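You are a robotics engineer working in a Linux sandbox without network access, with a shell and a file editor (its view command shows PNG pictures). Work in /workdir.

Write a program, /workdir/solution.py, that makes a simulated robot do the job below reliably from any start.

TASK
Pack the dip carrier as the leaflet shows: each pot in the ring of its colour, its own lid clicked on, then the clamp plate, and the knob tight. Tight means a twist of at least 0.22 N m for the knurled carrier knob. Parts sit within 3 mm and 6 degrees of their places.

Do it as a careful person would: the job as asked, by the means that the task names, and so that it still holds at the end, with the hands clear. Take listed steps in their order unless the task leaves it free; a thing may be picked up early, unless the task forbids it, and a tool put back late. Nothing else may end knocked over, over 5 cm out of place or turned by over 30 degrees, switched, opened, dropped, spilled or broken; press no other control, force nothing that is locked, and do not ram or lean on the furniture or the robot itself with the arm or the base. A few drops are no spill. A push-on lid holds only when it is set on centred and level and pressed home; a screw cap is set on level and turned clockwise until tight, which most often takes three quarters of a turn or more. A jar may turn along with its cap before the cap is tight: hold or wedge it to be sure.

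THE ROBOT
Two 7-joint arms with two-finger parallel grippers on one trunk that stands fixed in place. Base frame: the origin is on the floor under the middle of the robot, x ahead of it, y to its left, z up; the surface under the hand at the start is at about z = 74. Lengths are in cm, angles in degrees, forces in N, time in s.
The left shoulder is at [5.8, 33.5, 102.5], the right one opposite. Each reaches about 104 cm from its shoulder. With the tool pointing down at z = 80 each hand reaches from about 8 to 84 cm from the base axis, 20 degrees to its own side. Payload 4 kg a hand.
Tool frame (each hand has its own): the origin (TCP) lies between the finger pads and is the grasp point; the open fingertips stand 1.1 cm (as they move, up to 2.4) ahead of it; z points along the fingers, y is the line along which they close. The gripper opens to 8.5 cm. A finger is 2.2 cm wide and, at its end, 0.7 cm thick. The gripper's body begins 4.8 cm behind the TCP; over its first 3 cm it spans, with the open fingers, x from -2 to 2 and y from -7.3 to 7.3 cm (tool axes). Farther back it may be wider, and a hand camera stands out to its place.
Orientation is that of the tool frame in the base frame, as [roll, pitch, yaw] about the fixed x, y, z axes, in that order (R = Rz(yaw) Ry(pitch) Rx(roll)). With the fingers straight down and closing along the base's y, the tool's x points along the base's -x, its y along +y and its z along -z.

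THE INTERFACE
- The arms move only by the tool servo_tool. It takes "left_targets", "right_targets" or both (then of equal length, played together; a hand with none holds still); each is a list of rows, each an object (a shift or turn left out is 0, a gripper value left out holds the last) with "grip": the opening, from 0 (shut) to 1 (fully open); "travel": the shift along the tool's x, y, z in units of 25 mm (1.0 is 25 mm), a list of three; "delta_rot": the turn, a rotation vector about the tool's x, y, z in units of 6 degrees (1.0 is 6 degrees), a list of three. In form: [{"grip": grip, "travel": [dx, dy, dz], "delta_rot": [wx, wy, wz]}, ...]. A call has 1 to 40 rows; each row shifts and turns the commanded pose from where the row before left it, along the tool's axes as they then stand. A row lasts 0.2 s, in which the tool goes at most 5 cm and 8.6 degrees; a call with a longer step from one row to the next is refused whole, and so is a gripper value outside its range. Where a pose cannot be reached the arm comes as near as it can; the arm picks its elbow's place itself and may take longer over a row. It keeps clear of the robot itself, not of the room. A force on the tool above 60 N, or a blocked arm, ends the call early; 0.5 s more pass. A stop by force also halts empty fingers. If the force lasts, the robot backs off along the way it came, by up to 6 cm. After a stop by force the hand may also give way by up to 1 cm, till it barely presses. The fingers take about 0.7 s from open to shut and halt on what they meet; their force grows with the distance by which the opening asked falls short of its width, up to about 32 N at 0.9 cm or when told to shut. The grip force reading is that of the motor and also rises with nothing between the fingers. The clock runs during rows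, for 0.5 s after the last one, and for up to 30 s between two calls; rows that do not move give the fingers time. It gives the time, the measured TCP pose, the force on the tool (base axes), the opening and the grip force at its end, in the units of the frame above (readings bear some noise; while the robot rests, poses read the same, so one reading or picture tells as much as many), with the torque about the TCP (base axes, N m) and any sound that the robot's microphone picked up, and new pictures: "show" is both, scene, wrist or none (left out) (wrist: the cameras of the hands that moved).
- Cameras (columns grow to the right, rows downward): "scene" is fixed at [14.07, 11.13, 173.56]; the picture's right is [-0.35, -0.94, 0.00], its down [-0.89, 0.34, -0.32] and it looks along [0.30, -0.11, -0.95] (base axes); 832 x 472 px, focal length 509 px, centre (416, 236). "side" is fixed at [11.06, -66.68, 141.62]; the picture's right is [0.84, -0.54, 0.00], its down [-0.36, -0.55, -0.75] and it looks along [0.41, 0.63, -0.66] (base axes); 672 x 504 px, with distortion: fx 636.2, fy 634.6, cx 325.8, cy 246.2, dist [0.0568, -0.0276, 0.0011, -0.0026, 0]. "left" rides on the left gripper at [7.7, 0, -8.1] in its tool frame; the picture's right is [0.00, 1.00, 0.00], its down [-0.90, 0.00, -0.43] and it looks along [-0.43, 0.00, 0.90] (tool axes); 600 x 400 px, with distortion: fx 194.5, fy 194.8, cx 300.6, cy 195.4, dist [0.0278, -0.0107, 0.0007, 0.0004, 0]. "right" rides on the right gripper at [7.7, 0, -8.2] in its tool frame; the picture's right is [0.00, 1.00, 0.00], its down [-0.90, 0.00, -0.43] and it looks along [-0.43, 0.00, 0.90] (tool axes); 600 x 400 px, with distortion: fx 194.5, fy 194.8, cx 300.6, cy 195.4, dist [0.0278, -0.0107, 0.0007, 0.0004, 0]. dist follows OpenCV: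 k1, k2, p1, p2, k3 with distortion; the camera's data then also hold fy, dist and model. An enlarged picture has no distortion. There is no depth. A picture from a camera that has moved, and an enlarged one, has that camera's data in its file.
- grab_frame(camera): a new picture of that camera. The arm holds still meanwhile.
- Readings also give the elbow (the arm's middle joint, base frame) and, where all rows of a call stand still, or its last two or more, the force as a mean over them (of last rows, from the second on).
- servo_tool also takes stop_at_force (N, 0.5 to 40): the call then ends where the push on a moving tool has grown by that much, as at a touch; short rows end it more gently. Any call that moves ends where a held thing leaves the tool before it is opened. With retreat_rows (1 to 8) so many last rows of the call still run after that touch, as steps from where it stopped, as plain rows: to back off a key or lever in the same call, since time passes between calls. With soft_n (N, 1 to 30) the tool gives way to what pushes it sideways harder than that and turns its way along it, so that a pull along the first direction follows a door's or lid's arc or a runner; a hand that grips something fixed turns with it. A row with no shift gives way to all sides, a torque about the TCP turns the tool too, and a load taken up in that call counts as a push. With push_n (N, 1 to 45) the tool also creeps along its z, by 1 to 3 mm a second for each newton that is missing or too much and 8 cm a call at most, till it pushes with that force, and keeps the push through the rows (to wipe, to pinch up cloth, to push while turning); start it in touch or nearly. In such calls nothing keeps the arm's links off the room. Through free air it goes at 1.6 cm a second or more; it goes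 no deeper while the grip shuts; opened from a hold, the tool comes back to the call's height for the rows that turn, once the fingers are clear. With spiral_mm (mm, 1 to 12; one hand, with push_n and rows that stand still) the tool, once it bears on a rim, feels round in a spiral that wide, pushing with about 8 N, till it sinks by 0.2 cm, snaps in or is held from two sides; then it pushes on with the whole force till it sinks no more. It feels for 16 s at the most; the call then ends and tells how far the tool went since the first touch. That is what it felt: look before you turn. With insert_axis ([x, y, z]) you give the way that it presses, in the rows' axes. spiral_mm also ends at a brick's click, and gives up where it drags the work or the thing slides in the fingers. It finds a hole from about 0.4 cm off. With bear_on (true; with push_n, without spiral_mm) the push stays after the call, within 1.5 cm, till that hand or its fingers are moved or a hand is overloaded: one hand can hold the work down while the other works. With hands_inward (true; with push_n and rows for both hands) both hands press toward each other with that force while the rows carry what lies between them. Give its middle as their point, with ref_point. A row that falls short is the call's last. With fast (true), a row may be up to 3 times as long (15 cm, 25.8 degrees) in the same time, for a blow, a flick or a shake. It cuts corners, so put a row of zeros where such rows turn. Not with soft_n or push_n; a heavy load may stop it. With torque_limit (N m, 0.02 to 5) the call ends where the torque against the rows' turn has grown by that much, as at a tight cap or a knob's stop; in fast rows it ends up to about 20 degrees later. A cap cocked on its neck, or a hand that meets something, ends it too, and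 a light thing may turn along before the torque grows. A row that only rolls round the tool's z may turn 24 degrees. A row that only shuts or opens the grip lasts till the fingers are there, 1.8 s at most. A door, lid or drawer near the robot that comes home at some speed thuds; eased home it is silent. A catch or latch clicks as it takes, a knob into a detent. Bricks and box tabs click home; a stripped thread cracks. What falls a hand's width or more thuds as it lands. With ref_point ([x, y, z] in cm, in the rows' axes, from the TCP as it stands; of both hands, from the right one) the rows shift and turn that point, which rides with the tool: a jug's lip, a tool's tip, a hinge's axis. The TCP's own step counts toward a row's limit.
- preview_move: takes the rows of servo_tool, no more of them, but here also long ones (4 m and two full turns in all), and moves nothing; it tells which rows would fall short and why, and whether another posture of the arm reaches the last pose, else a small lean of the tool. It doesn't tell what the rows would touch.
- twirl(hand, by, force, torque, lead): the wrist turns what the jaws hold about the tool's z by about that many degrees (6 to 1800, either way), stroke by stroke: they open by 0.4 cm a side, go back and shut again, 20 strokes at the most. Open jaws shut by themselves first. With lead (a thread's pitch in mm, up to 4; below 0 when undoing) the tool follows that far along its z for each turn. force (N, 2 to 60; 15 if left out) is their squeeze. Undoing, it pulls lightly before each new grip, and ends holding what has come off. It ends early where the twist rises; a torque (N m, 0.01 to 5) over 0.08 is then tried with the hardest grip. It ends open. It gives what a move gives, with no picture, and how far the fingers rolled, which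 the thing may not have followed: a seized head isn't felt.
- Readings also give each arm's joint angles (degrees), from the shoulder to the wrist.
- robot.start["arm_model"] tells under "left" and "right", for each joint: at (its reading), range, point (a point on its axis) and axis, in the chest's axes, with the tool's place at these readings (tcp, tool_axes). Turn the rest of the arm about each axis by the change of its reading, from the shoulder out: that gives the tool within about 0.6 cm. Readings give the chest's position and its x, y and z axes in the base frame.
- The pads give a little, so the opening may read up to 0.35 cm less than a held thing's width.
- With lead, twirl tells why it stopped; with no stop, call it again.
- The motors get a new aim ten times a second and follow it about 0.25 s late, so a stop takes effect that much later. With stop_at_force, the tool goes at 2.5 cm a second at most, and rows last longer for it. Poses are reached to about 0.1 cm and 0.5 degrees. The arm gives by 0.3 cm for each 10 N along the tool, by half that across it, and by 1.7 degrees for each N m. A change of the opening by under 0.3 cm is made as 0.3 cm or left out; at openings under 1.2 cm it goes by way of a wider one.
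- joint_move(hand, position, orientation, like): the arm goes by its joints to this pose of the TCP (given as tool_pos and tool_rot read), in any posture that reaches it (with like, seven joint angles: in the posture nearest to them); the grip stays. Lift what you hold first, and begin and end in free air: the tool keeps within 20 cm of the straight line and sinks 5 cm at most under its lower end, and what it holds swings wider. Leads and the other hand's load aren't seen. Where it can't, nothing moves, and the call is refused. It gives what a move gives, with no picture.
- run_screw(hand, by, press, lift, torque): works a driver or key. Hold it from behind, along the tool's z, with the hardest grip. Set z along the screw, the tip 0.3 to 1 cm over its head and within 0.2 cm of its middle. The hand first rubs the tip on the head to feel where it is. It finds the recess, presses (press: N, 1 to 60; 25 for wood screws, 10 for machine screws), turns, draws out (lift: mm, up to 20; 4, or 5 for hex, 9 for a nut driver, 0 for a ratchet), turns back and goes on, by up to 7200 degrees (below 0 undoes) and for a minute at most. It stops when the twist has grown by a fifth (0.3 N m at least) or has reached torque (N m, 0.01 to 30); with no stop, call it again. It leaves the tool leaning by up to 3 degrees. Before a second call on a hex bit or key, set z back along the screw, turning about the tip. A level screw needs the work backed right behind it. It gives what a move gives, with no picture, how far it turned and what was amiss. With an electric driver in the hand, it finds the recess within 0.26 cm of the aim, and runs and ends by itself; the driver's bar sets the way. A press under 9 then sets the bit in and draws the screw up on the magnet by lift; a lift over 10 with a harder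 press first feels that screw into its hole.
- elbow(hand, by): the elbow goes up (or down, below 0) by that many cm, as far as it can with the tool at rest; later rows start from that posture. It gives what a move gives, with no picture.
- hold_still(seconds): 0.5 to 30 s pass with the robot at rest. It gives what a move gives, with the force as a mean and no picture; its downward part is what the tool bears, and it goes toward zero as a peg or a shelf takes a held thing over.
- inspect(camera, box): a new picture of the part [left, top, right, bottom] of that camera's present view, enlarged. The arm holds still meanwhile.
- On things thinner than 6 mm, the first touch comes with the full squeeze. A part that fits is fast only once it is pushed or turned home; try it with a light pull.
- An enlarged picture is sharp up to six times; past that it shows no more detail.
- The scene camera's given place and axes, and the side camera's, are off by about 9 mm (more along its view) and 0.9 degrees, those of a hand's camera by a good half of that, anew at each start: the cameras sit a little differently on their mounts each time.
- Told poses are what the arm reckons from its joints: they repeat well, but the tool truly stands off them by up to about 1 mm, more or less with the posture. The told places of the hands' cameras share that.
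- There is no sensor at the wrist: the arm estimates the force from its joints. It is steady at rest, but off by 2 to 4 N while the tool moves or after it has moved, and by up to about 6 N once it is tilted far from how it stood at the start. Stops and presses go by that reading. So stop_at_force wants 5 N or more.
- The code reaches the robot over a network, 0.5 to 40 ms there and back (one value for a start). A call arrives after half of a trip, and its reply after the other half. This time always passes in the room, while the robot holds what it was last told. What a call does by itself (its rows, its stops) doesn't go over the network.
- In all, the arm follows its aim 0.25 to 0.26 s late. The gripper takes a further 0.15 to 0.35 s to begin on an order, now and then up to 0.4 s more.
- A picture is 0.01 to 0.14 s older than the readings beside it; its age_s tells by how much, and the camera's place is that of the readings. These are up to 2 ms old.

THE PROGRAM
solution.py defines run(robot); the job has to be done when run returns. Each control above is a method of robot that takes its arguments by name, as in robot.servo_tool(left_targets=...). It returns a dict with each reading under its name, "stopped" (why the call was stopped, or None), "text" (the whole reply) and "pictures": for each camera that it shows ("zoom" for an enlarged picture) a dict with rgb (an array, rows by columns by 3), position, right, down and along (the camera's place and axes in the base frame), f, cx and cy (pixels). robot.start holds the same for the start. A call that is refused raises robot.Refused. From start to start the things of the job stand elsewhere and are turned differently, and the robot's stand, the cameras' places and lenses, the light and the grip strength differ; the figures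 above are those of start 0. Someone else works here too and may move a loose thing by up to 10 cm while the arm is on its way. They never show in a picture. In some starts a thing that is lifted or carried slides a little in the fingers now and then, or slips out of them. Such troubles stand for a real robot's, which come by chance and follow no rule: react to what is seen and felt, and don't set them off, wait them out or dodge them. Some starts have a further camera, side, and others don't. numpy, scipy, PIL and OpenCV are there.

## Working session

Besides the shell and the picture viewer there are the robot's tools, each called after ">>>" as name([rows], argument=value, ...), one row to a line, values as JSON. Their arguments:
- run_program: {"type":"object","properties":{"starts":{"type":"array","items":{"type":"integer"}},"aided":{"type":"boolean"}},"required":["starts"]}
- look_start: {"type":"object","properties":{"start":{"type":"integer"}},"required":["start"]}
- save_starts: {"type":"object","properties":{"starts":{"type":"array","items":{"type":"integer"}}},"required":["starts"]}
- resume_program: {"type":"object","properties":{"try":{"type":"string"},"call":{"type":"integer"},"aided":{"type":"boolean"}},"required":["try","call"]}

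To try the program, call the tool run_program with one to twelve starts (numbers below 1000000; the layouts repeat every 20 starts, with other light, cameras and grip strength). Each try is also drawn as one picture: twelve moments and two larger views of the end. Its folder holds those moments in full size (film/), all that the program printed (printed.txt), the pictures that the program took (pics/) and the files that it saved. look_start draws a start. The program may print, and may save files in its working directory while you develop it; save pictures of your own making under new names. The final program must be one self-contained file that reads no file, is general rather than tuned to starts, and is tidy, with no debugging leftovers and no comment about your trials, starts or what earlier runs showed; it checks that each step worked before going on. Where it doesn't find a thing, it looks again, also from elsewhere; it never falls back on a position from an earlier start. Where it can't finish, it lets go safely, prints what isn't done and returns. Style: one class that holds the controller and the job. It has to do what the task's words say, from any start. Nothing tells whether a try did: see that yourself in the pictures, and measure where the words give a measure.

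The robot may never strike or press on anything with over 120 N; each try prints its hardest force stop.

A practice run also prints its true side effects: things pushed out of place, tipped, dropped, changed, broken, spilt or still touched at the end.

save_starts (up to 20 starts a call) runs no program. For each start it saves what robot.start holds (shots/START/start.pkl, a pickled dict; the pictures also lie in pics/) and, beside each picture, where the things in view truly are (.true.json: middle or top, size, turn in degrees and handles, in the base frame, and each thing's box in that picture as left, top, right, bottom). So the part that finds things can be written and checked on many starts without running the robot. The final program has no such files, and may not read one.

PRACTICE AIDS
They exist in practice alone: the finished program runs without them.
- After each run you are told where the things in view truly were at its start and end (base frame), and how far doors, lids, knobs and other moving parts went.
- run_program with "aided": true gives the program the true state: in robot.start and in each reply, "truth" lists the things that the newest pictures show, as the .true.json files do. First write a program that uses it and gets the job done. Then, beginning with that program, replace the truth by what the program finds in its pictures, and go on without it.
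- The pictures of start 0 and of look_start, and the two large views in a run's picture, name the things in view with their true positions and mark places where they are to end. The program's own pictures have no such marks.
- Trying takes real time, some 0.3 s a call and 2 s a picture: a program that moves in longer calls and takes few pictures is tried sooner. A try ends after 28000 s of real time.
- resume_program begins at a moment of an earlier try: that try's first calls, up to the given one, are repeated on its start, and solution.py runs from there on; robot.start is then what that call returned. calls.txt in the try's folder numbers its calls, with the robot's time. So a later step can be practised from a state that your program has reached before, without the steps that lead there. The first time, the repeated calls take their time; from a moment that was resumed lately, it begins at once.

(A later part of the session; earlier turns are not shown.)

>>> run_program(starts=[7,10,11,13,15,16,18,19,8,9,12,14])

```text
start 7: the program ran to its end; ended at 775 s after 422 calls; force stops 0; side effects: none; picture: runs/017_start7/film.png
truly, at the start (base frame, cm): slate dip carrier middle [52.8, 1.0, 78.5], turned -90.0 degrees; red dip pot middle [40.0, -13.6, 76.8], turned -104.0 degrees; yellow dip pot middle [48.1, 16.2, 76.8], turned -177.0 degrees; green dip pot middle [40.9, 17.9, 76.8], turned 168.0 degrees; blue dip pot middle [58.0, -37.6, 76.6], turned -101.0 degrees; white dip pot middle [41.8, 28.0, 76.8], turned 90.0 degrees; clamp plate middle [61.6, -18.5, 75.6], turned 90.0 degrees; red dip lid middle [62.3, 16.8, 75.3], turned 67.0 degrees; yellow dip lid middle [50.0, -17.0, 75.3], turned 90.0 degrees; green dip lid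 middle [62.4, 25.7, 75.3], turned 52.0 degrees; blue dip lid middle [48.9, 27.7, 75.3], turned 165.0 degrees; white dip lid middle [45.4, -35.2, 75.3], turned 41.0 degrees; knurled carrier knob middle [60.8, -28.5, 76.0], turned 140.0 degrees; dip lid board middle [52.8, -24.0, 74.4], turned -90.0 degrees; dip pot board middle [52.8, 26.0, 74.4], turned -90.0 degrees; dip carrier leaflet middle [82.1, 3.1, 87.3], turned -94.0 degrees
truly, at the end (base frame, cm): slate dip carrier middle [52.8, 1.0, 78.5], turned -90.0 degrees; red dip pot middle [46.1, 1.0, 77.6], turned -58.0 degrees; yellow dip pot middle [50.8, -5.4, 77.6], turned 164.0 degrees; green dip pot middle [58.3, -3.1, 77.6], turned -146.0 degrees; blue dip pot middle [58.4, 4.9, 77.6], turned -35.0 degrees; white dip pot middle [50.7, 7.6, 77.6], turned 92.0 degrees; clamp plate middle [52.8, 1.0, 80.7], turned 100.0 degrees; red dip lid middle [46.1, 1.0, 79.3], turned 76.0 degrees; yellow dip lid middle [50.8, -5.4, 79.3], turned 150.0 degrees; green dip lid middle [58.3, -3.1, 79.3], turned 16.0 degrees; blue dip lid middle [58.3, 4.9, 79.3], turned 133.0 degrees; white dip lid middle [50.8, 7.5, 79.3], turned 85.0 degrees; knurled carrier knob middle [52.8, 1.0, 82.8], turned 69.0 degrees; dip pot board middle [52.8, 26.0, 74.4], turned -90.0 degrees; dip lid board middle [52.8, -24.0, 74.4], turned -90.0 degrees
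the carrier is packed
twists 0.23 0.1 0.08 0.09 0.1 0.06 0.17 0.16 0.13 0.38 0.58 0.27 0.57 0.48 popsnappopsnap calls 422 pics 66 sim 775.4 real 1133

start 10: the program ran to its end; ended at 769 s after 409 calls; force stops 0; side effects: none; picture: runs/017_start10/film.png
truly, at the start (base frame, cm): slate dip carrier middle [52.8, 1.0, 78.5], turned -90.0 degrees; red dip pot middle [39.0, -17.5, 76.8], turned -8.0 degrees; yellow dip pot middle [48.1, 17.0, 76.8], turned 87.0 degrees; green dip pot middle [41.8, 19.0, 76.8], turned 90.0 degrees; blue dip pot middle [35.4, -25.3, 76.0], turned -3.0 degrees; white dip pot middle [41.3, 30.6, 76.8], turned -108.0 degrees; clamp plate middle [61.6, -18.5, 75.6], turned 90.0 degrees; red dip lid middle [61.3, 16.3, 75.3], turned 178.0 degrees; yellow dip lid middle [50.0, -17.0, 75.3], turned 90.0 degrees; green dip lid middle [59.8, 28.0, 75.3], turned 90.0 degrees; blue dip lid middle [50.8, 28.0, 75.3], turned 90.0 degrees; white dip lid middle [51.5, -33.2, 75.3], turned 111.0 degrees; knurled carrier knob middle [43.3, -32.5, 76.0], turned 40.0 degrees; dip lid board middle [52.8, -24.0, 74.4], turned -90.0 degrees; dip pot board middle [52.8, 26.0, 74.4], turned -90.0 degrees; dip carrier leaflet middle [82.5, -10.3, 87.3], turned -97.0 degrees
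truly, at the end (base frame, cm): slate dip carrier middle [52.8, 1.0, 78.5], turned -90.0 degrees; red dip pot middle [46.1, 1.0, 77.6], turned 43.0 degrees; yellow dip pot middle [50.7, -5.3, 77.6], turned 67.0 degrees; green dip pot middle [58.4, -3.0, 77.6], turned 149.0 degrees; blue dip pot middle [58.4, 5.0, 77.6], turned 41.0 degrees; white dip pot middle [50.8, 7.5, 77.6], turned -134.0 degrees; clamp plate middle [52.9, 1.0, 80.7], turned 111.0 degrees; red dip lid middle [46.1, 1.0, 79.4], turned -174.0 degrees; yellow dip lid middle [50.8, -5.3, 79.4], turned 41.0 degrees; green dip lid middle [58.4, -3.0, 79.3], turned 91.0 degrees; blue dip lid middle [58.4, 5.0, 79.4], turned 63.0 degrees; white dip lid middle [50.9, 7.5, 79.4], turned 154.0 degrees; knurled carrier knob middle [52.8, 1.0, 82.8], turned 80.0 degrees; dip pot board middle [52.8, 26.0, 74.4], turned -90.0 degrees; dip lid board middle [52.8, -24.0, 74.4], turned -90.0 degrees
the carrier is packed
twists 0.09 0.26 0.18 0.14 0.1 0.1 0.25 0.46 0.51 popsnappopsnap calls 409 pics 66 sim 768.7 real 1140

start 11: the program ran to its end; ended at 872 s after 484 calls; force stops 0; side effects: none; picture: runs/017_start11/film.png
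truly, at the start (base frame, cm): slate dip carrier middle [54.2, 6.0, 78.5], turned -91.0 degrees; red dip pot middle [39.0, -10.6, 76.8], turned -25.0 degrees; yellow dip pot middle [52.7, 21.7, 76.8], turned -104.0 degrees; green dip pot middle [41.8, 24.0, 76.8], turned 90.0 degrees; blue dip pot middle [62.9, -31.4, 76.8], turned 19.0 degrees; white dip pot middle [43.4, 31.1, 76.8], turned 109.0 degrees; clamp plate middle [61.8, -14.4, 75.6], turned 90.0 degrees; red dip lid middle [60.1, 21.5, 75.3], turned -177.0 degrees; yellow dip lid middle [51.0, -11.0, 75.3], turned -25.0 degrees; green dip lid middle [60.2, 31.6, 75.3], turned 76.0 degrees; blue dip lid middle [51.8, 36.3, 75.3], turned -53.0 degrees; white dip lid middle [42.0, -28.5, 75.3], turned 66.0 degrees; knurled carrier knob middle [41.6, -20.0, 76.0], turned 81.0 degrees; dip lid board middle [52.9, -19.9, 74.4], turned -90.0 degrees; dip pot board middle [52.8, 31.0, 74.4], turned -90.0 degrees
truly, at the end (base frame, cm): slate dip carrier middle [54.1, 6.0, 78.5], turned -92.0 degrees; red dip pot middle [47.4, 6.1, 77.6], turned 13.0 degrees; yellow dip pot middle [51.9, -0.4, 77.6], turned -115.0 degrees; green dip pot middle [59.6, 1.8, 77.6], turned 110.0 degrees; blue dip pot middle [59.8, 9.7, 77.6], turned 67.0 degrees; white dip pot middle [52.3, 12.5, 77.6], turned 88.0 degrees; clamp plate middle [54.2, 6.1, 80.7], turned 110.0 degrees; red dip lid middle [47.4, 6.1, 79.3], turned -174.0 degrees; yellow dip lid middle [51.9, -0.3, 79.3], turned 32.0 degrees; green dip lid middle [59.6, 1.8, 79.3], turned 77.0 degrees; blue dip lid middle [59.8, 9.7, 79.3], turned -99.0 degrees; white dip lid middle [52.3, 12.5, 79.3], turned 109.0 degrees; knurled carrier knob middle [54.2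, 6.0, 82.8], turned 1.0 degrees; dip pot board middle [52.8, 31.0, 74.4], turned -90.0 degrees; dip lid board middle [52.9, -19.9, 74.4], turned -90.0 degrees
the carrier is packed
twists 0.16 0.37 0.37 0.33 0.27 0.15 0.37 0.12 0.34 0.1 0.18 0.37 0.24 0.25 0.55 0.11 0.47 0.31 popsnappop, popsnap, snappopsnap calls 484 pics 66 sim 871.7 real 1251

start 13: the program ran to its end; ended at 782 s after 416 calls; force stops 0; side effects: none; picture: runs/017_start13/film.png
truly, at the start (base frame, cm): slate dip carrier middle [43.0, 1.4, 78.5], turned -90.0 degrees; red dip pot middle [28.5, -17.0, 76.8], turned 15.0 degrees; yellow dip pot middle [40.5, 21.6, 76.8], turned 176.0 degrees; green dip pot middle [31.8, 19.0, 76.8], turned 90.0 degrees; blue dip pot middle [53.6, -37.5, 76.6], turned -158.0 degrees; white dip pot middle [31.0, 30.8, 76.8], turned 24.0 degrees; clamp plate middle [51.6, -18.5, 75.6], turned 90.0 degrees; red dip lid middle [49.1, 17.9, 75.3], turned 180.0 degrees; yellow dip lid middle [40.8, -16.0, 75.3], turned -163.0 degrees; green dip lid middle [52.1, 31.0, 75.3], turned -14.0 degrees; blue dip lid middle [40.0, 29.9, 75.3], turned 114.0 degrees; white dip lid middle [30.1, -35.5, 75.3], turned 34.0 degrees; knurled carrier knob middle [43.2, -34.8, 76.0], turned -15.0 degrees; dip pot board middle [42.8, 26.0, 74.4], turned -90.0 degrees; dip lid board middle [42.8, -24.0, 74.4], turned -90.0 degrees; dip carrier leaflet middle [74.6, -0.6, 87.3], turned -81.0 degrees
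truly, at the end (base frame, cm): slate dip carrier middle [43.0, 1.4, 78.5], turned -90.0 degrees; red dip pot middle [36.3, 1.4, 77.6], turned 52.0 degrees; yellow dip pot middle [41.0, -5.0, 77.6], turned 147.0 degrees; green dip pot middle [48.6, -2.6, 77.6], turned 121.0 degrees; blue dip pot middle [48.5, 5.3, 77.6], turned -89.0 degrees; white dip pot middle [41.0, 7.9, 77.6], turned 1.0 degrees; clamp plate middle [43.0, 1.3, 80.7], turned 115.0 degrees; red dip lid middle [36.3, 1.4, 79.4], turned 122.0 degrees; yellow dip lid middle [41.0, -5.0, 79.3], turned -108.0 degrees; green dip lid middle [48.6, -2.6, 79.3], turned -57.0 degrees; blue dip lid middle [48.5, 5.3, 79.4], turned 75.0 degrees; white dip lid middle [41.0, 7.9, 79.3], turned 53.0 degrees; knurled carrier knob middle [43.0, 1.4, 82.8], turned -48.0 degrees; dip pot board middle [42.8, 26.0, 74.4], turned -90.0 degrees; dip lid board middle [42.8, -24.0, 74.4], turned -90.0 degrees; tea towel middle [71.7, 51.9, 76.2], its own corners [[73.0, 65.5, 74.1], [65.9, 51.3, 74.1], [79.4, 40.5, 74.1], [74.0, 48.9, 79.4]], 19% lying open
the carrier is packed
twists 0.07 0.19 0.66 0.46 0.55 pop, pop, popsnap, snapsnap calls 416 pics 78 sim 782.5 real 1200

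start 15: the program ran to its end; ended at 768 s after 419 calls; force stops 0; side effects: none; picture: runs/017_start15/film.png
truly, at the start (base frame, cm): slate dip carrier middle [42.8, 1.0, 78.5], turned -90.0 degrees; red dip pot middle [30.1, -15.4, 76.8], turned -114.0 degrees; yellow dip pot middle [39.8, 16.6, 76.8], turned 41.0 degrees; green dip pot middle [31.8, 19.0, 76.8], turned 90.0 degrees; blue dip pot middle [31.7, -30.5, 76.8], turned 157.0 degrees; white dip pot middle [31.5, 31.1, 76.8], turned -114.0 degrees; clamp plate middle [52.0, -18.6, 75.6], turned 91.0 degrees; red dip lid middle [49.8, 19.0, 75.3], turned 90.0 degrees; yellow dip lid middle [40.4, -17.4, 75.3], turned 91.0 degrees; green dip lid middle [49.9, 32.0, 75.3], turned 14.0 degrees; blue dip lid middle [40.8, 28.0, 75.3], turned 90.0 degrees; white dip lid middle [46.1, -35.6, 75.3], turned 95.0 degrees; knurled carrier knob middle [39.2, -29.6, 76.0], turned -134.0 degrees; dip pot board middle [42.8, 26.0, 74.4], turned -90.0 degrees; dip lid board middle [43.3, -24.3, 74.4], turned -89.0 degrees; dip carrier leaflet middle [73.3, 9.9, 87.3], turned -97.0 degrees
truly, at the end (base frame, cm): slate dip carrier middle [42.8, 1.0, 78.5], turned -90.0 degrees; red dip pot middle [36.0, 1.0, 77.6], turned -78.0 degrees; yellow dip pot middle [40.7, -5.4, 77.6], turned 20.0 degrees; green dip pot middle [48.3, -3.1, 77.6], turned 127.0 degrees; blue dip pot middle [48.4, 4.9, 77.6], turned -78.0 degrees; white dip pot middle [40.8, 7.5, 77.6], turned -139.0 degrees; clamp plate middle [42.9, 1.0, 80.7], turned 123.0 degrees; red dip lid middle [36.0, 1.0, 79.3], turned 31.0 degrees; yellow dip lid middle [40.7, -5.4, 79.4], turned 105.0 degrees; green dip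 lid middle [48.3, -3.1, 79.3], turned 18.0 degrees; blue dip lid middle [48.4, 4.9, 79.3], turned 59.0 degrees; white dip lid middle [40.8, 7.5, 79.3], turned 141.0 degrees; knurled carrier knob middle [42.8, 1.0, 82.8], turned 166.0 degrees; dip pot board middle [42.8, 26.0, 74.4], turned -90.0 degrees; dip lid board middle [43.3, -24.3, 74.4], turned -89.0 degrees; tea towel middle [71.7, 51.9, 76.2], its own corners [[73.0, 65.5, 74.1], [65.9, 51.3, 74.1], [79.4, 40.5, 74.1], [74.0, 48.9, 79.4]], 19% lying open
the carrier is packed
twists 0.14 0.09 0.27 0.45 0.41 0.21 0.32 0.21 0.24 0.39 0.38 popsnappopsnap calls 419 pics 66 sim 768.1 real 1093

start 16: the program ran to its end; ended at 797 s after 433 calls; force stops 0; side effects: none; picture: runs/017_start16/film.png
truly, at the start (base frame, cm): slate dip carrier middle [42.8, -4.0, 78.5], turned -90.0 degrees; red dip pot middle [31.8, -22.0, 76.8], turned 90.0 degrees; yellow dip pot middle [42.1, 13.2, 76.8], turned -6.0 degrees; green dip pot middle [31.8, 14.0, 76.8], turned 90.0 degrees; blue dip pot middle [52.5, -40.7, 76.8], turned 111.0 degrees; white dip pot middle [31.8, 23.0, 76.8], turned 90.0 degrees; clamp plate middle [51.6, -23.5, 75.6], turned 90.0 degrees; red dip lid middle [49.8, 14.0, 75.3], turned 90.0 degrees; yellow dip lid middle [40.5, -24.0, 75.3], turned 83.0 degrees; green dip lid middle [49.2, 26.9, 75.3], turned -128.0 degrees; blue dip lid middle [40.8, 23.0, 75.3], turned 90.0 degrees; white dip lid middle [38.9, -40.9, 75.3], turned 165.0 degrees; knurled carrier knob middle [53.3, -33.4, 76.0], turned 86.0 degrees; dip lid board middle [42.8, -29.0, 74.4], turned -90.0 degrees; dip pot board middle [42.8, 21.0, 74.4], turned -90.0 degrees; dip carrier leaflet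 middle [73.6, -0.7, 87.3], turned -102.0 degrees
truly, at the end (base frame, cm): slate dip carrier middle [42.5, -3.6, 78.5], turned -92.0 degrees; red dip pot middle [35.7, -3.4, 77.6], turned 137.0 degrees; yellow dip pot middle [40.1, -9.9, 77.6], turned -31.0 degrees; green dip pot middle [47.9, -7.9, 77.6], turned 128.0 degrees; blue dip pot middle [48.2, 0.1, 77.6], turned 167.0 degrees; white dip pot middle [40.7, 3.0, 77.6], turned 80.0 degrees; clamp plate middle [42.5, -3.5, 80.7], turned 108.0 degrees; red dip lid middle [35.8, -3.4, 79.3], turned 36.0 degrees; yellow dip lid middle [40.1, -9.9, 79.3], turned 93.0 degrees; green dip lid middle [47.8, -7.9, 79.4], turned -166.0 degrees; blue dip lid middle [48.2, 0.1, 79.3], turned 60.0 degrees; white dip lid middle [40.7, 3.0, 79.3], turned -139.0 degrees; knurled carrier knob middle [42.5, -3.6, 82.8], turned 39.0 degrees; dip lid board middle [42.8, -29.0, 74.4], turned -90.0 degrees; dip pot board middle [42.8, 21.0, 74.4], turned -90.0 degrees; tea towel middle [71.7, 46.9, 76.2], its own corners [[73.0, 60.5, 74.1], [65.9, 46.3, 74.1], [79.4, 35.5, 74.1], [73.9, 43.9, 79.4]], 19% lying open
knob: it doesn't sit in its place
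the carrier is packed
twists 0.25 0.48 0.48 0.34 0.32  calls 433 pics 76 sim 797.0 real 1137

start 18: the program ran to its end; ended at 794 s after 430 calls; force stops 0; side effects: none; picture: runs/017_start18/film.png
truly, at the start (base frame, cm): slate dip carrier middle [49.6, -3.9, 78.5], turned -88.0 degrees; red dip pot middle [36.0, -20.5, 76.8], turned -151.0 degrees; yellow dip pot middle [43.0, 12.0, 76.8], turned 17.0 degrees; green dip pot middle [35.9, 14.5, 76.8], turned 89.0 degrees; blue dip pot middle [29.5, -30.0, 76.0], turned 158.0 degrees; white dip pot middle [38.5, 20.5, 76.8], turned 0.0 degrees; clamp plate middle [56.6, -23.5, 75.6], turned 90.0 degrees; red dip lid middle [53.9, 14.0, 75.3], turned 89.0 degrees; yellow dip lid middle [45.0, -22.0, 75.3], turned 90.0 degrees; green dip lid middle [56.5, 24.3, 75.3], turned 146.0 degrees; blue dip lid middle [45.8, 26.4, 75.3], turned 161.0 degrees; white dip lid middle [40.1, -38.2, 75.3], turned 35.0 degrees; knurled carrier knob middle [51.3, -41.0, 76.0], turned 93.0 degrees; dip lid board middle [47.8, -29.0, 74.4], turned -90.0 degrees; dip pot board middle [47.1, 21.2, 74.4], turned -91.0 degrees; dip carrier leaflet middle [78.7, -11.7, 87.3], turned -102.0 degrees
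truly, at the end (base frame, cm): slate dip carrier middle [49.5, -4.1, 78.5], turned -89.0 degrees; red dip pot middle [42.8, -4.3, 77.6], turned -95.0 degrees; yellow dip pot middle [47.6, -10.6, 77.6], turned 0.0 degrees; green dip pot middle [55.1, -8.1, 77.6], turned 146.0 degrees; blue dip pot middle [55.0, -0.2, 77.6], turned 165.0 degrees; white dip pot middle [47.4, 2.3, 77.6], turned -12.0 degrees; clamp plate middle [49.5, -4.2, 80.7], turned 117.0 degrees; red dip lid middle [42.8, -4.3, 79.3], turned 34.0 degrees; yellow dip lid middle [47.6, -10.6, 79.4], turned 113.0 degrees; green dip lid middle [55.1, -8.1, 79.3], turned 158.0 degrees; blue dip lid middle [55.0, -0.2, 79.3], turned 129.0 degrees; white dip lid middle [47.4, 2.3, 79.4], turned 83.0 degrees; knurled carrier knob middle [49.5, -4.1, 82.8], turned 60.0 degrees; dip lid board middle [47.8, -29.0, 74.4], turned -90.0 degrees; dip pot board middle [47.1, 21.2, 74.4], turned -91.0 degrees
the carrier is packed
twists 0.14 0.06 0.09 0.09 0.1 0.06 0.36 0.45 pop, pop, popsnap, snap, snap calls 430 pics 72 sim 793.8 real 1135

start 19: the program ran to its end; ended at 768 s after 417 calls; force stops 0; side effects: none; picture: runs/017_start19/film.png
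truly, at the start (base frame, cm): slate dip carrier middle [52.8, -9.0, 78.5], turned -90.0 degrees; red dip pot middle [37.6, -27.0, 76.8], turned -179.0 degrees; yellow dip pot middle [50.5, 9.8, 76.8], turned 89.0 degrees; green dip pot middle [42.5, 12.8, 76.8], turned 94.0 degrees; blue dip pot middle [43.1, -38.3, 76.8], turned -171.0 degrees; white dip pot middle [41.7, 19.0, 76.8], turned 89.0 degrees; clamp plate middle [57.9, -28.3, 75.6], turned 94.0 degrees; red dip lid middle [62.2, 10.4, 75.3], turned 154.0 degrees; yellow dip lid middle [46.6, -25.9, 75.3], turned 73.0 degrees; green dip lid middle [58.4, 20.0, 75.3], turned 111.0 degrees; blue dip lid middle [50.7, 18.8, 75.3], turned 89.0 degrees; white dip lid middle [50.3, -41.7, 75.3], turned -168.0 degrees; knurled carrier knob middle [57.4, -38.6, 76.0], turned -180.0 degrees; dip lid board middle [49.5, -34.4, 74.4], turned -86.0 degrees; dip pot board middle [52.6, 16.8, 74.4], turned -91.0 degrees
truly, at the end (base frame, cm): slate dip carrier middle [52.8, -9.0, 78.5], turned -90.0 degrees; red dip pot middle [46.1, -9.0, 77.6], turned -111.0 degrees; yellow dip pot middle [50.8, -15.4, 77.6], turned 70.0 degrees; green dip pot middle [58.3, -12.9, 77.6], turned 131.0 degrees; blue dip pot middle [58.4, -5.0, 77.6], turned -111.0 degrees; white dip pot middle [50.8, -2.5, 77.6], turned 72.0 degrees; clamp plate middle [52.9, -8.9, 80.7], turned 110.0 degrees; red dip lid middle [46.1, -9.0, 79.3], turned 100.0 degrees; yellow dip lid middle [50.8, -15.4, 79.3], turned 103.0 degrees; green dip lid middle [58.3, -12.9, 79.4], turned 157.0 degrees; blue dip lid middle [58.3, -5.0, 79.3], turned 71.0 degrees; white dip lid middle [50.8, -2.5, 79.3], turned -104.0 degrees; knurled carrier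 knob middle [52.8, -9.0, 82.8], turned 121.0 degrees; dip lid board middle [49.5, -34.4, 74.4], turned -86.0 degrees; dip pot board middle [52.6, 16.8, 74.4], turned -91.0 degrees
the carrier is packed
twists 0.07 0.08 0.06 0.22 0.17 0.36 0.15 0.38 0.23 0.34 0.32 pop, pop, popsnap, snap, snap calls 417 pics 66 sim 767.7 real 1085

start 8: the program ran to its end; ended at 911 s after 515 calls; force stops 0; side effects: none; picture: runs/017_start8/film.png
truly, at the start (base frame, cm): slate dip carrier middle [42.0, 6.1, 78.5], turned -90.0 degrees; red dip pot middle [27.2, -9.3, 76.6], turned 125.0 degrees; yellow dip pot middle [42.7, 22.4, 76.8], turned -64.0 degrees; green dip pot middle [32.4, 23.5, 76.8], turned 90.0 degrees; blue dip pot middle [24.0, -26.6, 76.0], turned 96.0 degrees; white dip pot middle [32.3, 32.5, 76.8], turned 90.0 degrees; clamp plate middle [52.0, -13.7, 75.6], turned 89.0 degrees; red dip lid middle [51.7, 22.0, 75.3], turned -15.0 degrees; yellow dip lid middle [40.7, -10.3, 75.3], turned -104.0 degrees; green dip lid middle [50.6, 35.9, 75.3], turned -13.0 degrees; blue dip lid middle [41.3, 32.5, 75.3], turned 90.0 degrees; white dip lid middle [43.9, -26.9, 75.3], turned -154.0 degrees; knurled carrier knob middle [51.1, -29.6, 76.0], turned 124.0 degrees; dip pot board middle [43.3, 30.5, 74.4], turned -90.0 degrees; dip lid board middle [43.1, -19.1, 74.4], turned -91.0 degrees; dip carrier leaflet middle [71.7, -3.4, 87.3], turned -88.0 degrees
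truly, at the end (base frame, cm): slate dip carrier middle [42.0, 6.1, 78.5], turned -90.0 degrees; red dip pot middle [35.3, 6.2, 77.6], turned -55.0 degrees; yellow dip pot middle [39.9, -0.2, 77.6], turned -92.0 degrees; green dip pot middle [47.6, 2.1, 77.6], turned 86.0 degrees; blue dip pot middle [47.6, 10.0, 77.6], turned 82.0 degrees; white dip pot middle [40.0, 12.7, 77.6], turned 61.0 degrees; clamp plate middle [42.0, 6.1, 80.7], turned 114.0 degrees; red dip lid middle [35.4, 6.2, 79.3], turned -80.0 degrees; yellow dip lid middle [39.9, -0.2, 79.3], turned -58.0 degrees; green dip lid middle [47.5, 2.1, 79.3], turned -18.0 degrees; blue dip lid middle [47.6, 10.0, 79.3], turned 49.0 degrees; white dip lid middle [40.0, 12.7, 79.3], turned -98.0 degrees; knurled carrier knob middle [42.0, 6.1, 82.8], turned 67.0 degrees; dip pot board middle [43.3, 30.5, 74.4], turned -90.0 degrees; dip lid board middle [43.1, -19.1, 74.4], turned -91.0 degrees; tea towel middle [71.7, 56.9, 76.2], its own corners [[73.0, 70.5, 74.1], [65.9, 56.3, 74.1], [79.4, 45.5, 74.1], [74.0, 53.9, 79.4]], 19% lying open
the carrier is packed
twists 0.1 0.07 0.15 0.12 0.1 0.15 0.38 0.52 0.18 0.21 0.23 0.24 0.25 0.1 0.39 0.2 0.1 0.14 0.22 0.5 0.36 pop, pop, popsnap, snap, snappopsnap calls 515 pics 76 sim 911.2 real 1262

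start 9: the program ran to its end; ended at 800 s after 437 calls; force stops 0; side effects: none; picture: runs/017_start9/film.png
truly, at the start (base frame, cm): slate dip carrier middle [47.1, -4.0, 78.5], turned 1.0 degrees; red dip pot middle [28.1, -21.9, 76.8], turned -63.0 degrees; yellow dip pot middle [34.4, 18.5, 76.8], turned 76.0 degrees; green dip pot middle [32.0, 10.8, 76.8], turned -83.0 degrees; blue dip pot middle [48.4, -34.6, 76.8], turned -62.0 degrees; white dip pot middle [31.7, 26.3, 76.8], turned -170.0 degrees; clamp plate middle [51.6, -23.8, 75.6], turned 88.0 degrees; red dip lid middle [50.0, 14.8, 75.3], turned 93.0 degrees; yellow dip lid middle [40.1, -21.9, 75.3], turned 88.0 degrees; green dip lid middle [49.7, 23.8, 75.3], turned 93.0 degrees; blue dip lid middle [41.0, 26.4, 75.3], turned -71.0 degrees; white dip lid middle [25.9, -31.4, 75.0], turned 165.0 degrees; knurled carrier knob middle [42.1, -42.6, 75.5], turned -170.0 degrees; dip lid board middle [42.7, -29.0, 74.4], turned -92.0 degrees; dip pot board middle [42.7, 21.5, 74.4], turned -87.0 degrees; dip carrier leaflet middle [73.9, -2.5, 87.3], turned -81.0 degrees
truly, at the end (base frame, cm): slate dip carrier middle [47.1, -4.0, 78.5], turned 0.0 degrees; red dip pot middle [47.2, -10.8, 77.6], turned -104.0 degrees; yellow dip pot middle [53.7, -5.9, 77.6], turned 135.0 degrees; green dip pot middle [51.1, 1.5, 77.6], turned -94.0 degrees; blue dip pot middle [43.2, 1.5, 77.6], turned -36.0 degrees; white dip pot middle [40.7, -6.0, 77.6], turned 156.0 degrees; clamp plate middle [47.1, -4.0, 80.7], turned 112.0 degrees; red dip lid middle [47.2, -10.8, 79.3], turned 129.0 degrees; yellow dip lid middle [53.7, -5.9, 79.3], turned 100.0 degrees; green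 dip lid middle [51.1, 1.5, 79.4], turned 71.0 degrees; blue dip lid middle [43.2, 1.5, 79.3], turned -76.0 degrees; white dip lid middle [40.7, -6.0, 79.3], turned 155.0 degrees; knurled carrier knob middle [47.1, -4.0, 82.8], turned 149.0 degrees; dip lid board middle [42.7, -29.0, 74.4], turned -92.0 degrees; dip pot board middle [42.7, 21.5, 74.4], turned -87.0 degrees; tea towel middle [71.7, 46.9, 76.2], its own corners [[73.0, 60.5, 74.1], [65.9, 46.3, 74.1], [79.4, 35.5, 74.1], [73.9, 43.9, 79.4]], 19% lying open
the carrier is packed
twists 0.27 0.14 0.1 0.08 0.17 0.18 0.07 0.14 0.17 0.13 0.43 0.52 0.12 0.24 0.45 0.32 popsnappopsnappopsnap calls 437 pics 66 sim 799.5 real 1145

start 12: the program ran to its end; ended at 768 s after 422 calls; force stops 0; side effects: none; picture: runs/017_start12/film.png
truly, at the start (base frame, cm): slate dip carrier middle [41.4, -3.9, 78.5], turned -88.0 degrees; red dip pot middle [29.6, -21.6, 76.8], turned 0.0 degrees; yellow dip pot middle [40.8, 14.0, 76.8], turned 90.0 degrees; green dip pot middle [32.2, 13.0, 76.8], turned -53.0 degrees; blue dip pot middle [38.9, -29.6, 76.8], turned -42.0 degrees; white dip pot middle [35.0, 25.8, 76.8], turned 8.0 degrees; clamp plate middle [51.6, -23.5, 75.6], turned 90.0 degrees; red dip lid middle [49.8, 14.0, 75.3], turned 90.0 degrees; yellow dip lid middle [41.0, -19.6, 75.3], turned 73.0 degrees; green dip lid middle [49.8, 23.0, 75.3], turned 90.0 degrees; blue dip lid middle [42.2, 22.0, 75.3], turned 7.0 degrees; white dip lid middle [49.1, -34.4, 75.3], turned 73.0 degrees; knurled carrier knob middle [28.1, -38.6, 76.0], turned -8.0 degrees; dip lid board middle [42.8, -29.0, 74.4], turned -90.0 degrees; dip carrier leaflet middle [70.9, -6.1, 87.3],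 turned -86.0 degrees; dip pot board middle [42.8, 21.0, 74.4], turned -90.0 degrees
truly, at the end (base frame, cm): slate dip carrier middle [41.4, -3.9, 78.5], turned -88.0 degrees; red dip pot middle [34.7, -4.3, 77.6], turned 91.0 degrees; yellow dip pot middle [39.6, -10.4, 77.6], turned 67.0 degrees; green dip pot middle [47.2, -7.7, 77.6], turned -36.0 degrees; blue dip pot middle [46.8, 0.2, 77.6], turned 9.0 degrees; white dip pot middle [39.1, 2.4, 77.6], turned -8.0 degrees; clamp plate middle [41.5, -4.0, 80.7], turned 118.0 degrees; red dip lid middle [34.7, -4.3, 79.3], turned 37.0 degrees; yellow dip lid middle [39.6, -10.4, 79.3], turned 133.0 degrees; green dip lid middle [47.1, -7.7, 79.3], turned 111.0 degrees; blue dip lid middle [46.8, 0.2, 79.3], turned -8.0 degrees; white dip lid middle [39.1, 2.4, 79.4], turned 121.0 degrees; knurled carrier knob middle [41.4, -3.9, 82.8], turned -87.0 degrees; dip lid board middle [42.8, -29.0, 74.4], turned -90.0 degrees; dip pot board middle [42.8, 21.0, 74.4], turned -90.0 degrees; tea towel middle [71.7, 46.9, 76.2], its own corners [[73.0, 60.5, 74.1], [65.9, 46.3, 74.1], [79.4, 35.5, 74.1], [73.9, 43.9, 79.4]], 19% lying open
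the carrier is packed
twists 0.13 0.11 0.14 0.07 0.16 0.24 0.29 0.43  calls 422 pics 72 sim 767.9 real 1161

start 14: the program ran to its end; ended at 2342 s after 1487 calls; force stops 0; side effects: none; picture: runs/017_start14/film.png
truly, at the start (base frame, cm): slate dip carrier middle [54.2, 5.6, 78.5], turned -89.0 degrees; red dip pot middle [69.0, -24.3, 76.5], turned 163.0 degrees; yellow dip pot middle [50.7, 24.4, 76.8], turned 128.0 degrees; green dip pot middle [43.7, 23.1, 76.8], turned 88.0 degrees; blue dip pot middle [51.8, -28.1, 76.8], turned -14.0 degrees; white dip pot middle [41.2, 30.0, 76.8], turned 159.0 degrees; clamp plate middle [61.6, -13.5, 75.6], turned 90.0 degrees; red dip lid middle [59.1, 23.7, 75.3], turned 90.0 degrees; yellow dip lid middle [50.0, -12.0, 75.3], turned 90.0 degrees; green dip lid middle [59.2, 32.7, 75.3], turned 90.0 degrees; blue dip lid middle [50.2, 32.8, 75.3], turned 90.0 degrees; white dip lid middle [43.3, -29.0, 75.3], turned -105.0 degrees; knurled carrier knob middle [64.0, -32.7, 75.5], turned 16.0 degrees; dip pot board middle [52.2, 30.8, 74.4], turned -90.0 degrees; dip lid board middle [52.8, -19.0, 74.4], turned -90.0 degrees; dip carrier leaflet middle [83.8, 9.4, 87.3], turned -80.0 degrees
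truly, at the end (base frame, cm): slate dip carrier middle [54.1, 5.7, 78.5], turned -89.0 degrees; red dip pot middle [47.4, 5.6, 77.6], turned -180.0 degrees; yellow dip pot middle [52.1, -0.7, 77.6], turned 102.0 degrees; green dip pot middle [59.7, 1.7, 77.6], turned 114.0 degrees; blue dip pot middle [59.5, 9.7, 77.6], turned 32.0 degrees; white dip pot middle [52.0, 12.1, 77.6], turned 141.0 degrees; clamp plate middle [54.0, 5.7, 80.7], turned 109.0 degrees; red dip lid middle [47.5, 5.6, 79.3], turned 22.0 degrees; yellow dip lid middle [52.1, -0.7, 79.4], turned 104.0 degrees; green dip lid middle [59.7, 1.7, 79.3], turned 91.0 degrees; blue dip lid middle [59.5, 9.7, 79.4], turned 38.0 degrees; white dip lid middle [52.0, 12.1, 79.3], turned -66.0 degrees; knurled carrier knob middle [54.1, 5.7, 82.8], turned -36.0 degrees; dip pot board middle [52.2, 30.8, 74.4], turned -90.0 degrees; dip lid board middle [52.8, -19.0, 74.4], turned -90.0 degrees
knob: it didn't get tight
knob: it didn't get tight
knob: it didn't get tight
knob: it didn't get tight
knob: it didn't get tight
knob: it didn't get tight
not done: knob
twists 0.12 0.16 0.07 0.13 0.08 0.14 0.19 0.48 0.31 0.23 0.27 0.14 0.27 0.63 0.41 0.4 0.16 0.22 0.34 0.3 0.21 0.06 0.2 0.58 0.36 0.68 0.4 0.26 0.26 0.33 0.17 0.31 0.22 0.23 0.19 0.35 0.16 0.12 0.25 0.27 0.08 0.41 0.34 0.21 0.64 0.29 0.23 0.2 0.41 0.61 0.11 0.35 0.21 0.19 0.38 0.43 0.46 0.23 0.49 0.06 0.08 0.38 0.4 0.21 0.11 0.38 0.27 0.2 0.08 0.16 0.48 0.19 0.37 0.29 0.16 0.33 0.28 0.13 0.12 0.13 0.47 0.42 0.14 0.1 0.28 0.12 0.1 0.34 0.24 0.17 0.12 0.17 0.06 0.06 0.32 0.34 0.39 0.31 0.07 0.15 0.07 0.12 0.16 0.26 0.09 0.17 0.1 0.37 0.27 0.16 0.21 0.12 0.07 0.07 0.3 0.26 0.09 0.32 0.13 0.09 0.09 0.1 0.13 0.27 0.18 0.25 0.07 0.27 0.13 0.12 0.15 0.31 0.25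 0.38 0.07 0.15 0.51 0.16 0.17 0.06 0.52 0.41 0.45 0.06 0.18 0.12 0.27 0.21 0.24 0.12 0.21 0.24 0.13 0.26 0.28 0.08 0.29 0.29 0.1 0.14 0.21 0.14 0.26 0.19 0.2 0.19 0.34 0.06 0.26 0.14 0.22 0.17 0.2 0.32 popsnappopsnappopsnappopsnappopsnappopsnappopsnappopsnappopsnappopsnappopsnappopsnappopsnappopsnappopsnappopsnappopsnappopsnappopsnappopsnappopsnappopsnappopsnappopsnappopsnappopsnappopsnappopsnappopsnappopsnappopsnappopsnappopsnappopsnappopsnappopsnappopsnap calls 1487 pics 97 sim 2341.9 real 4685
```

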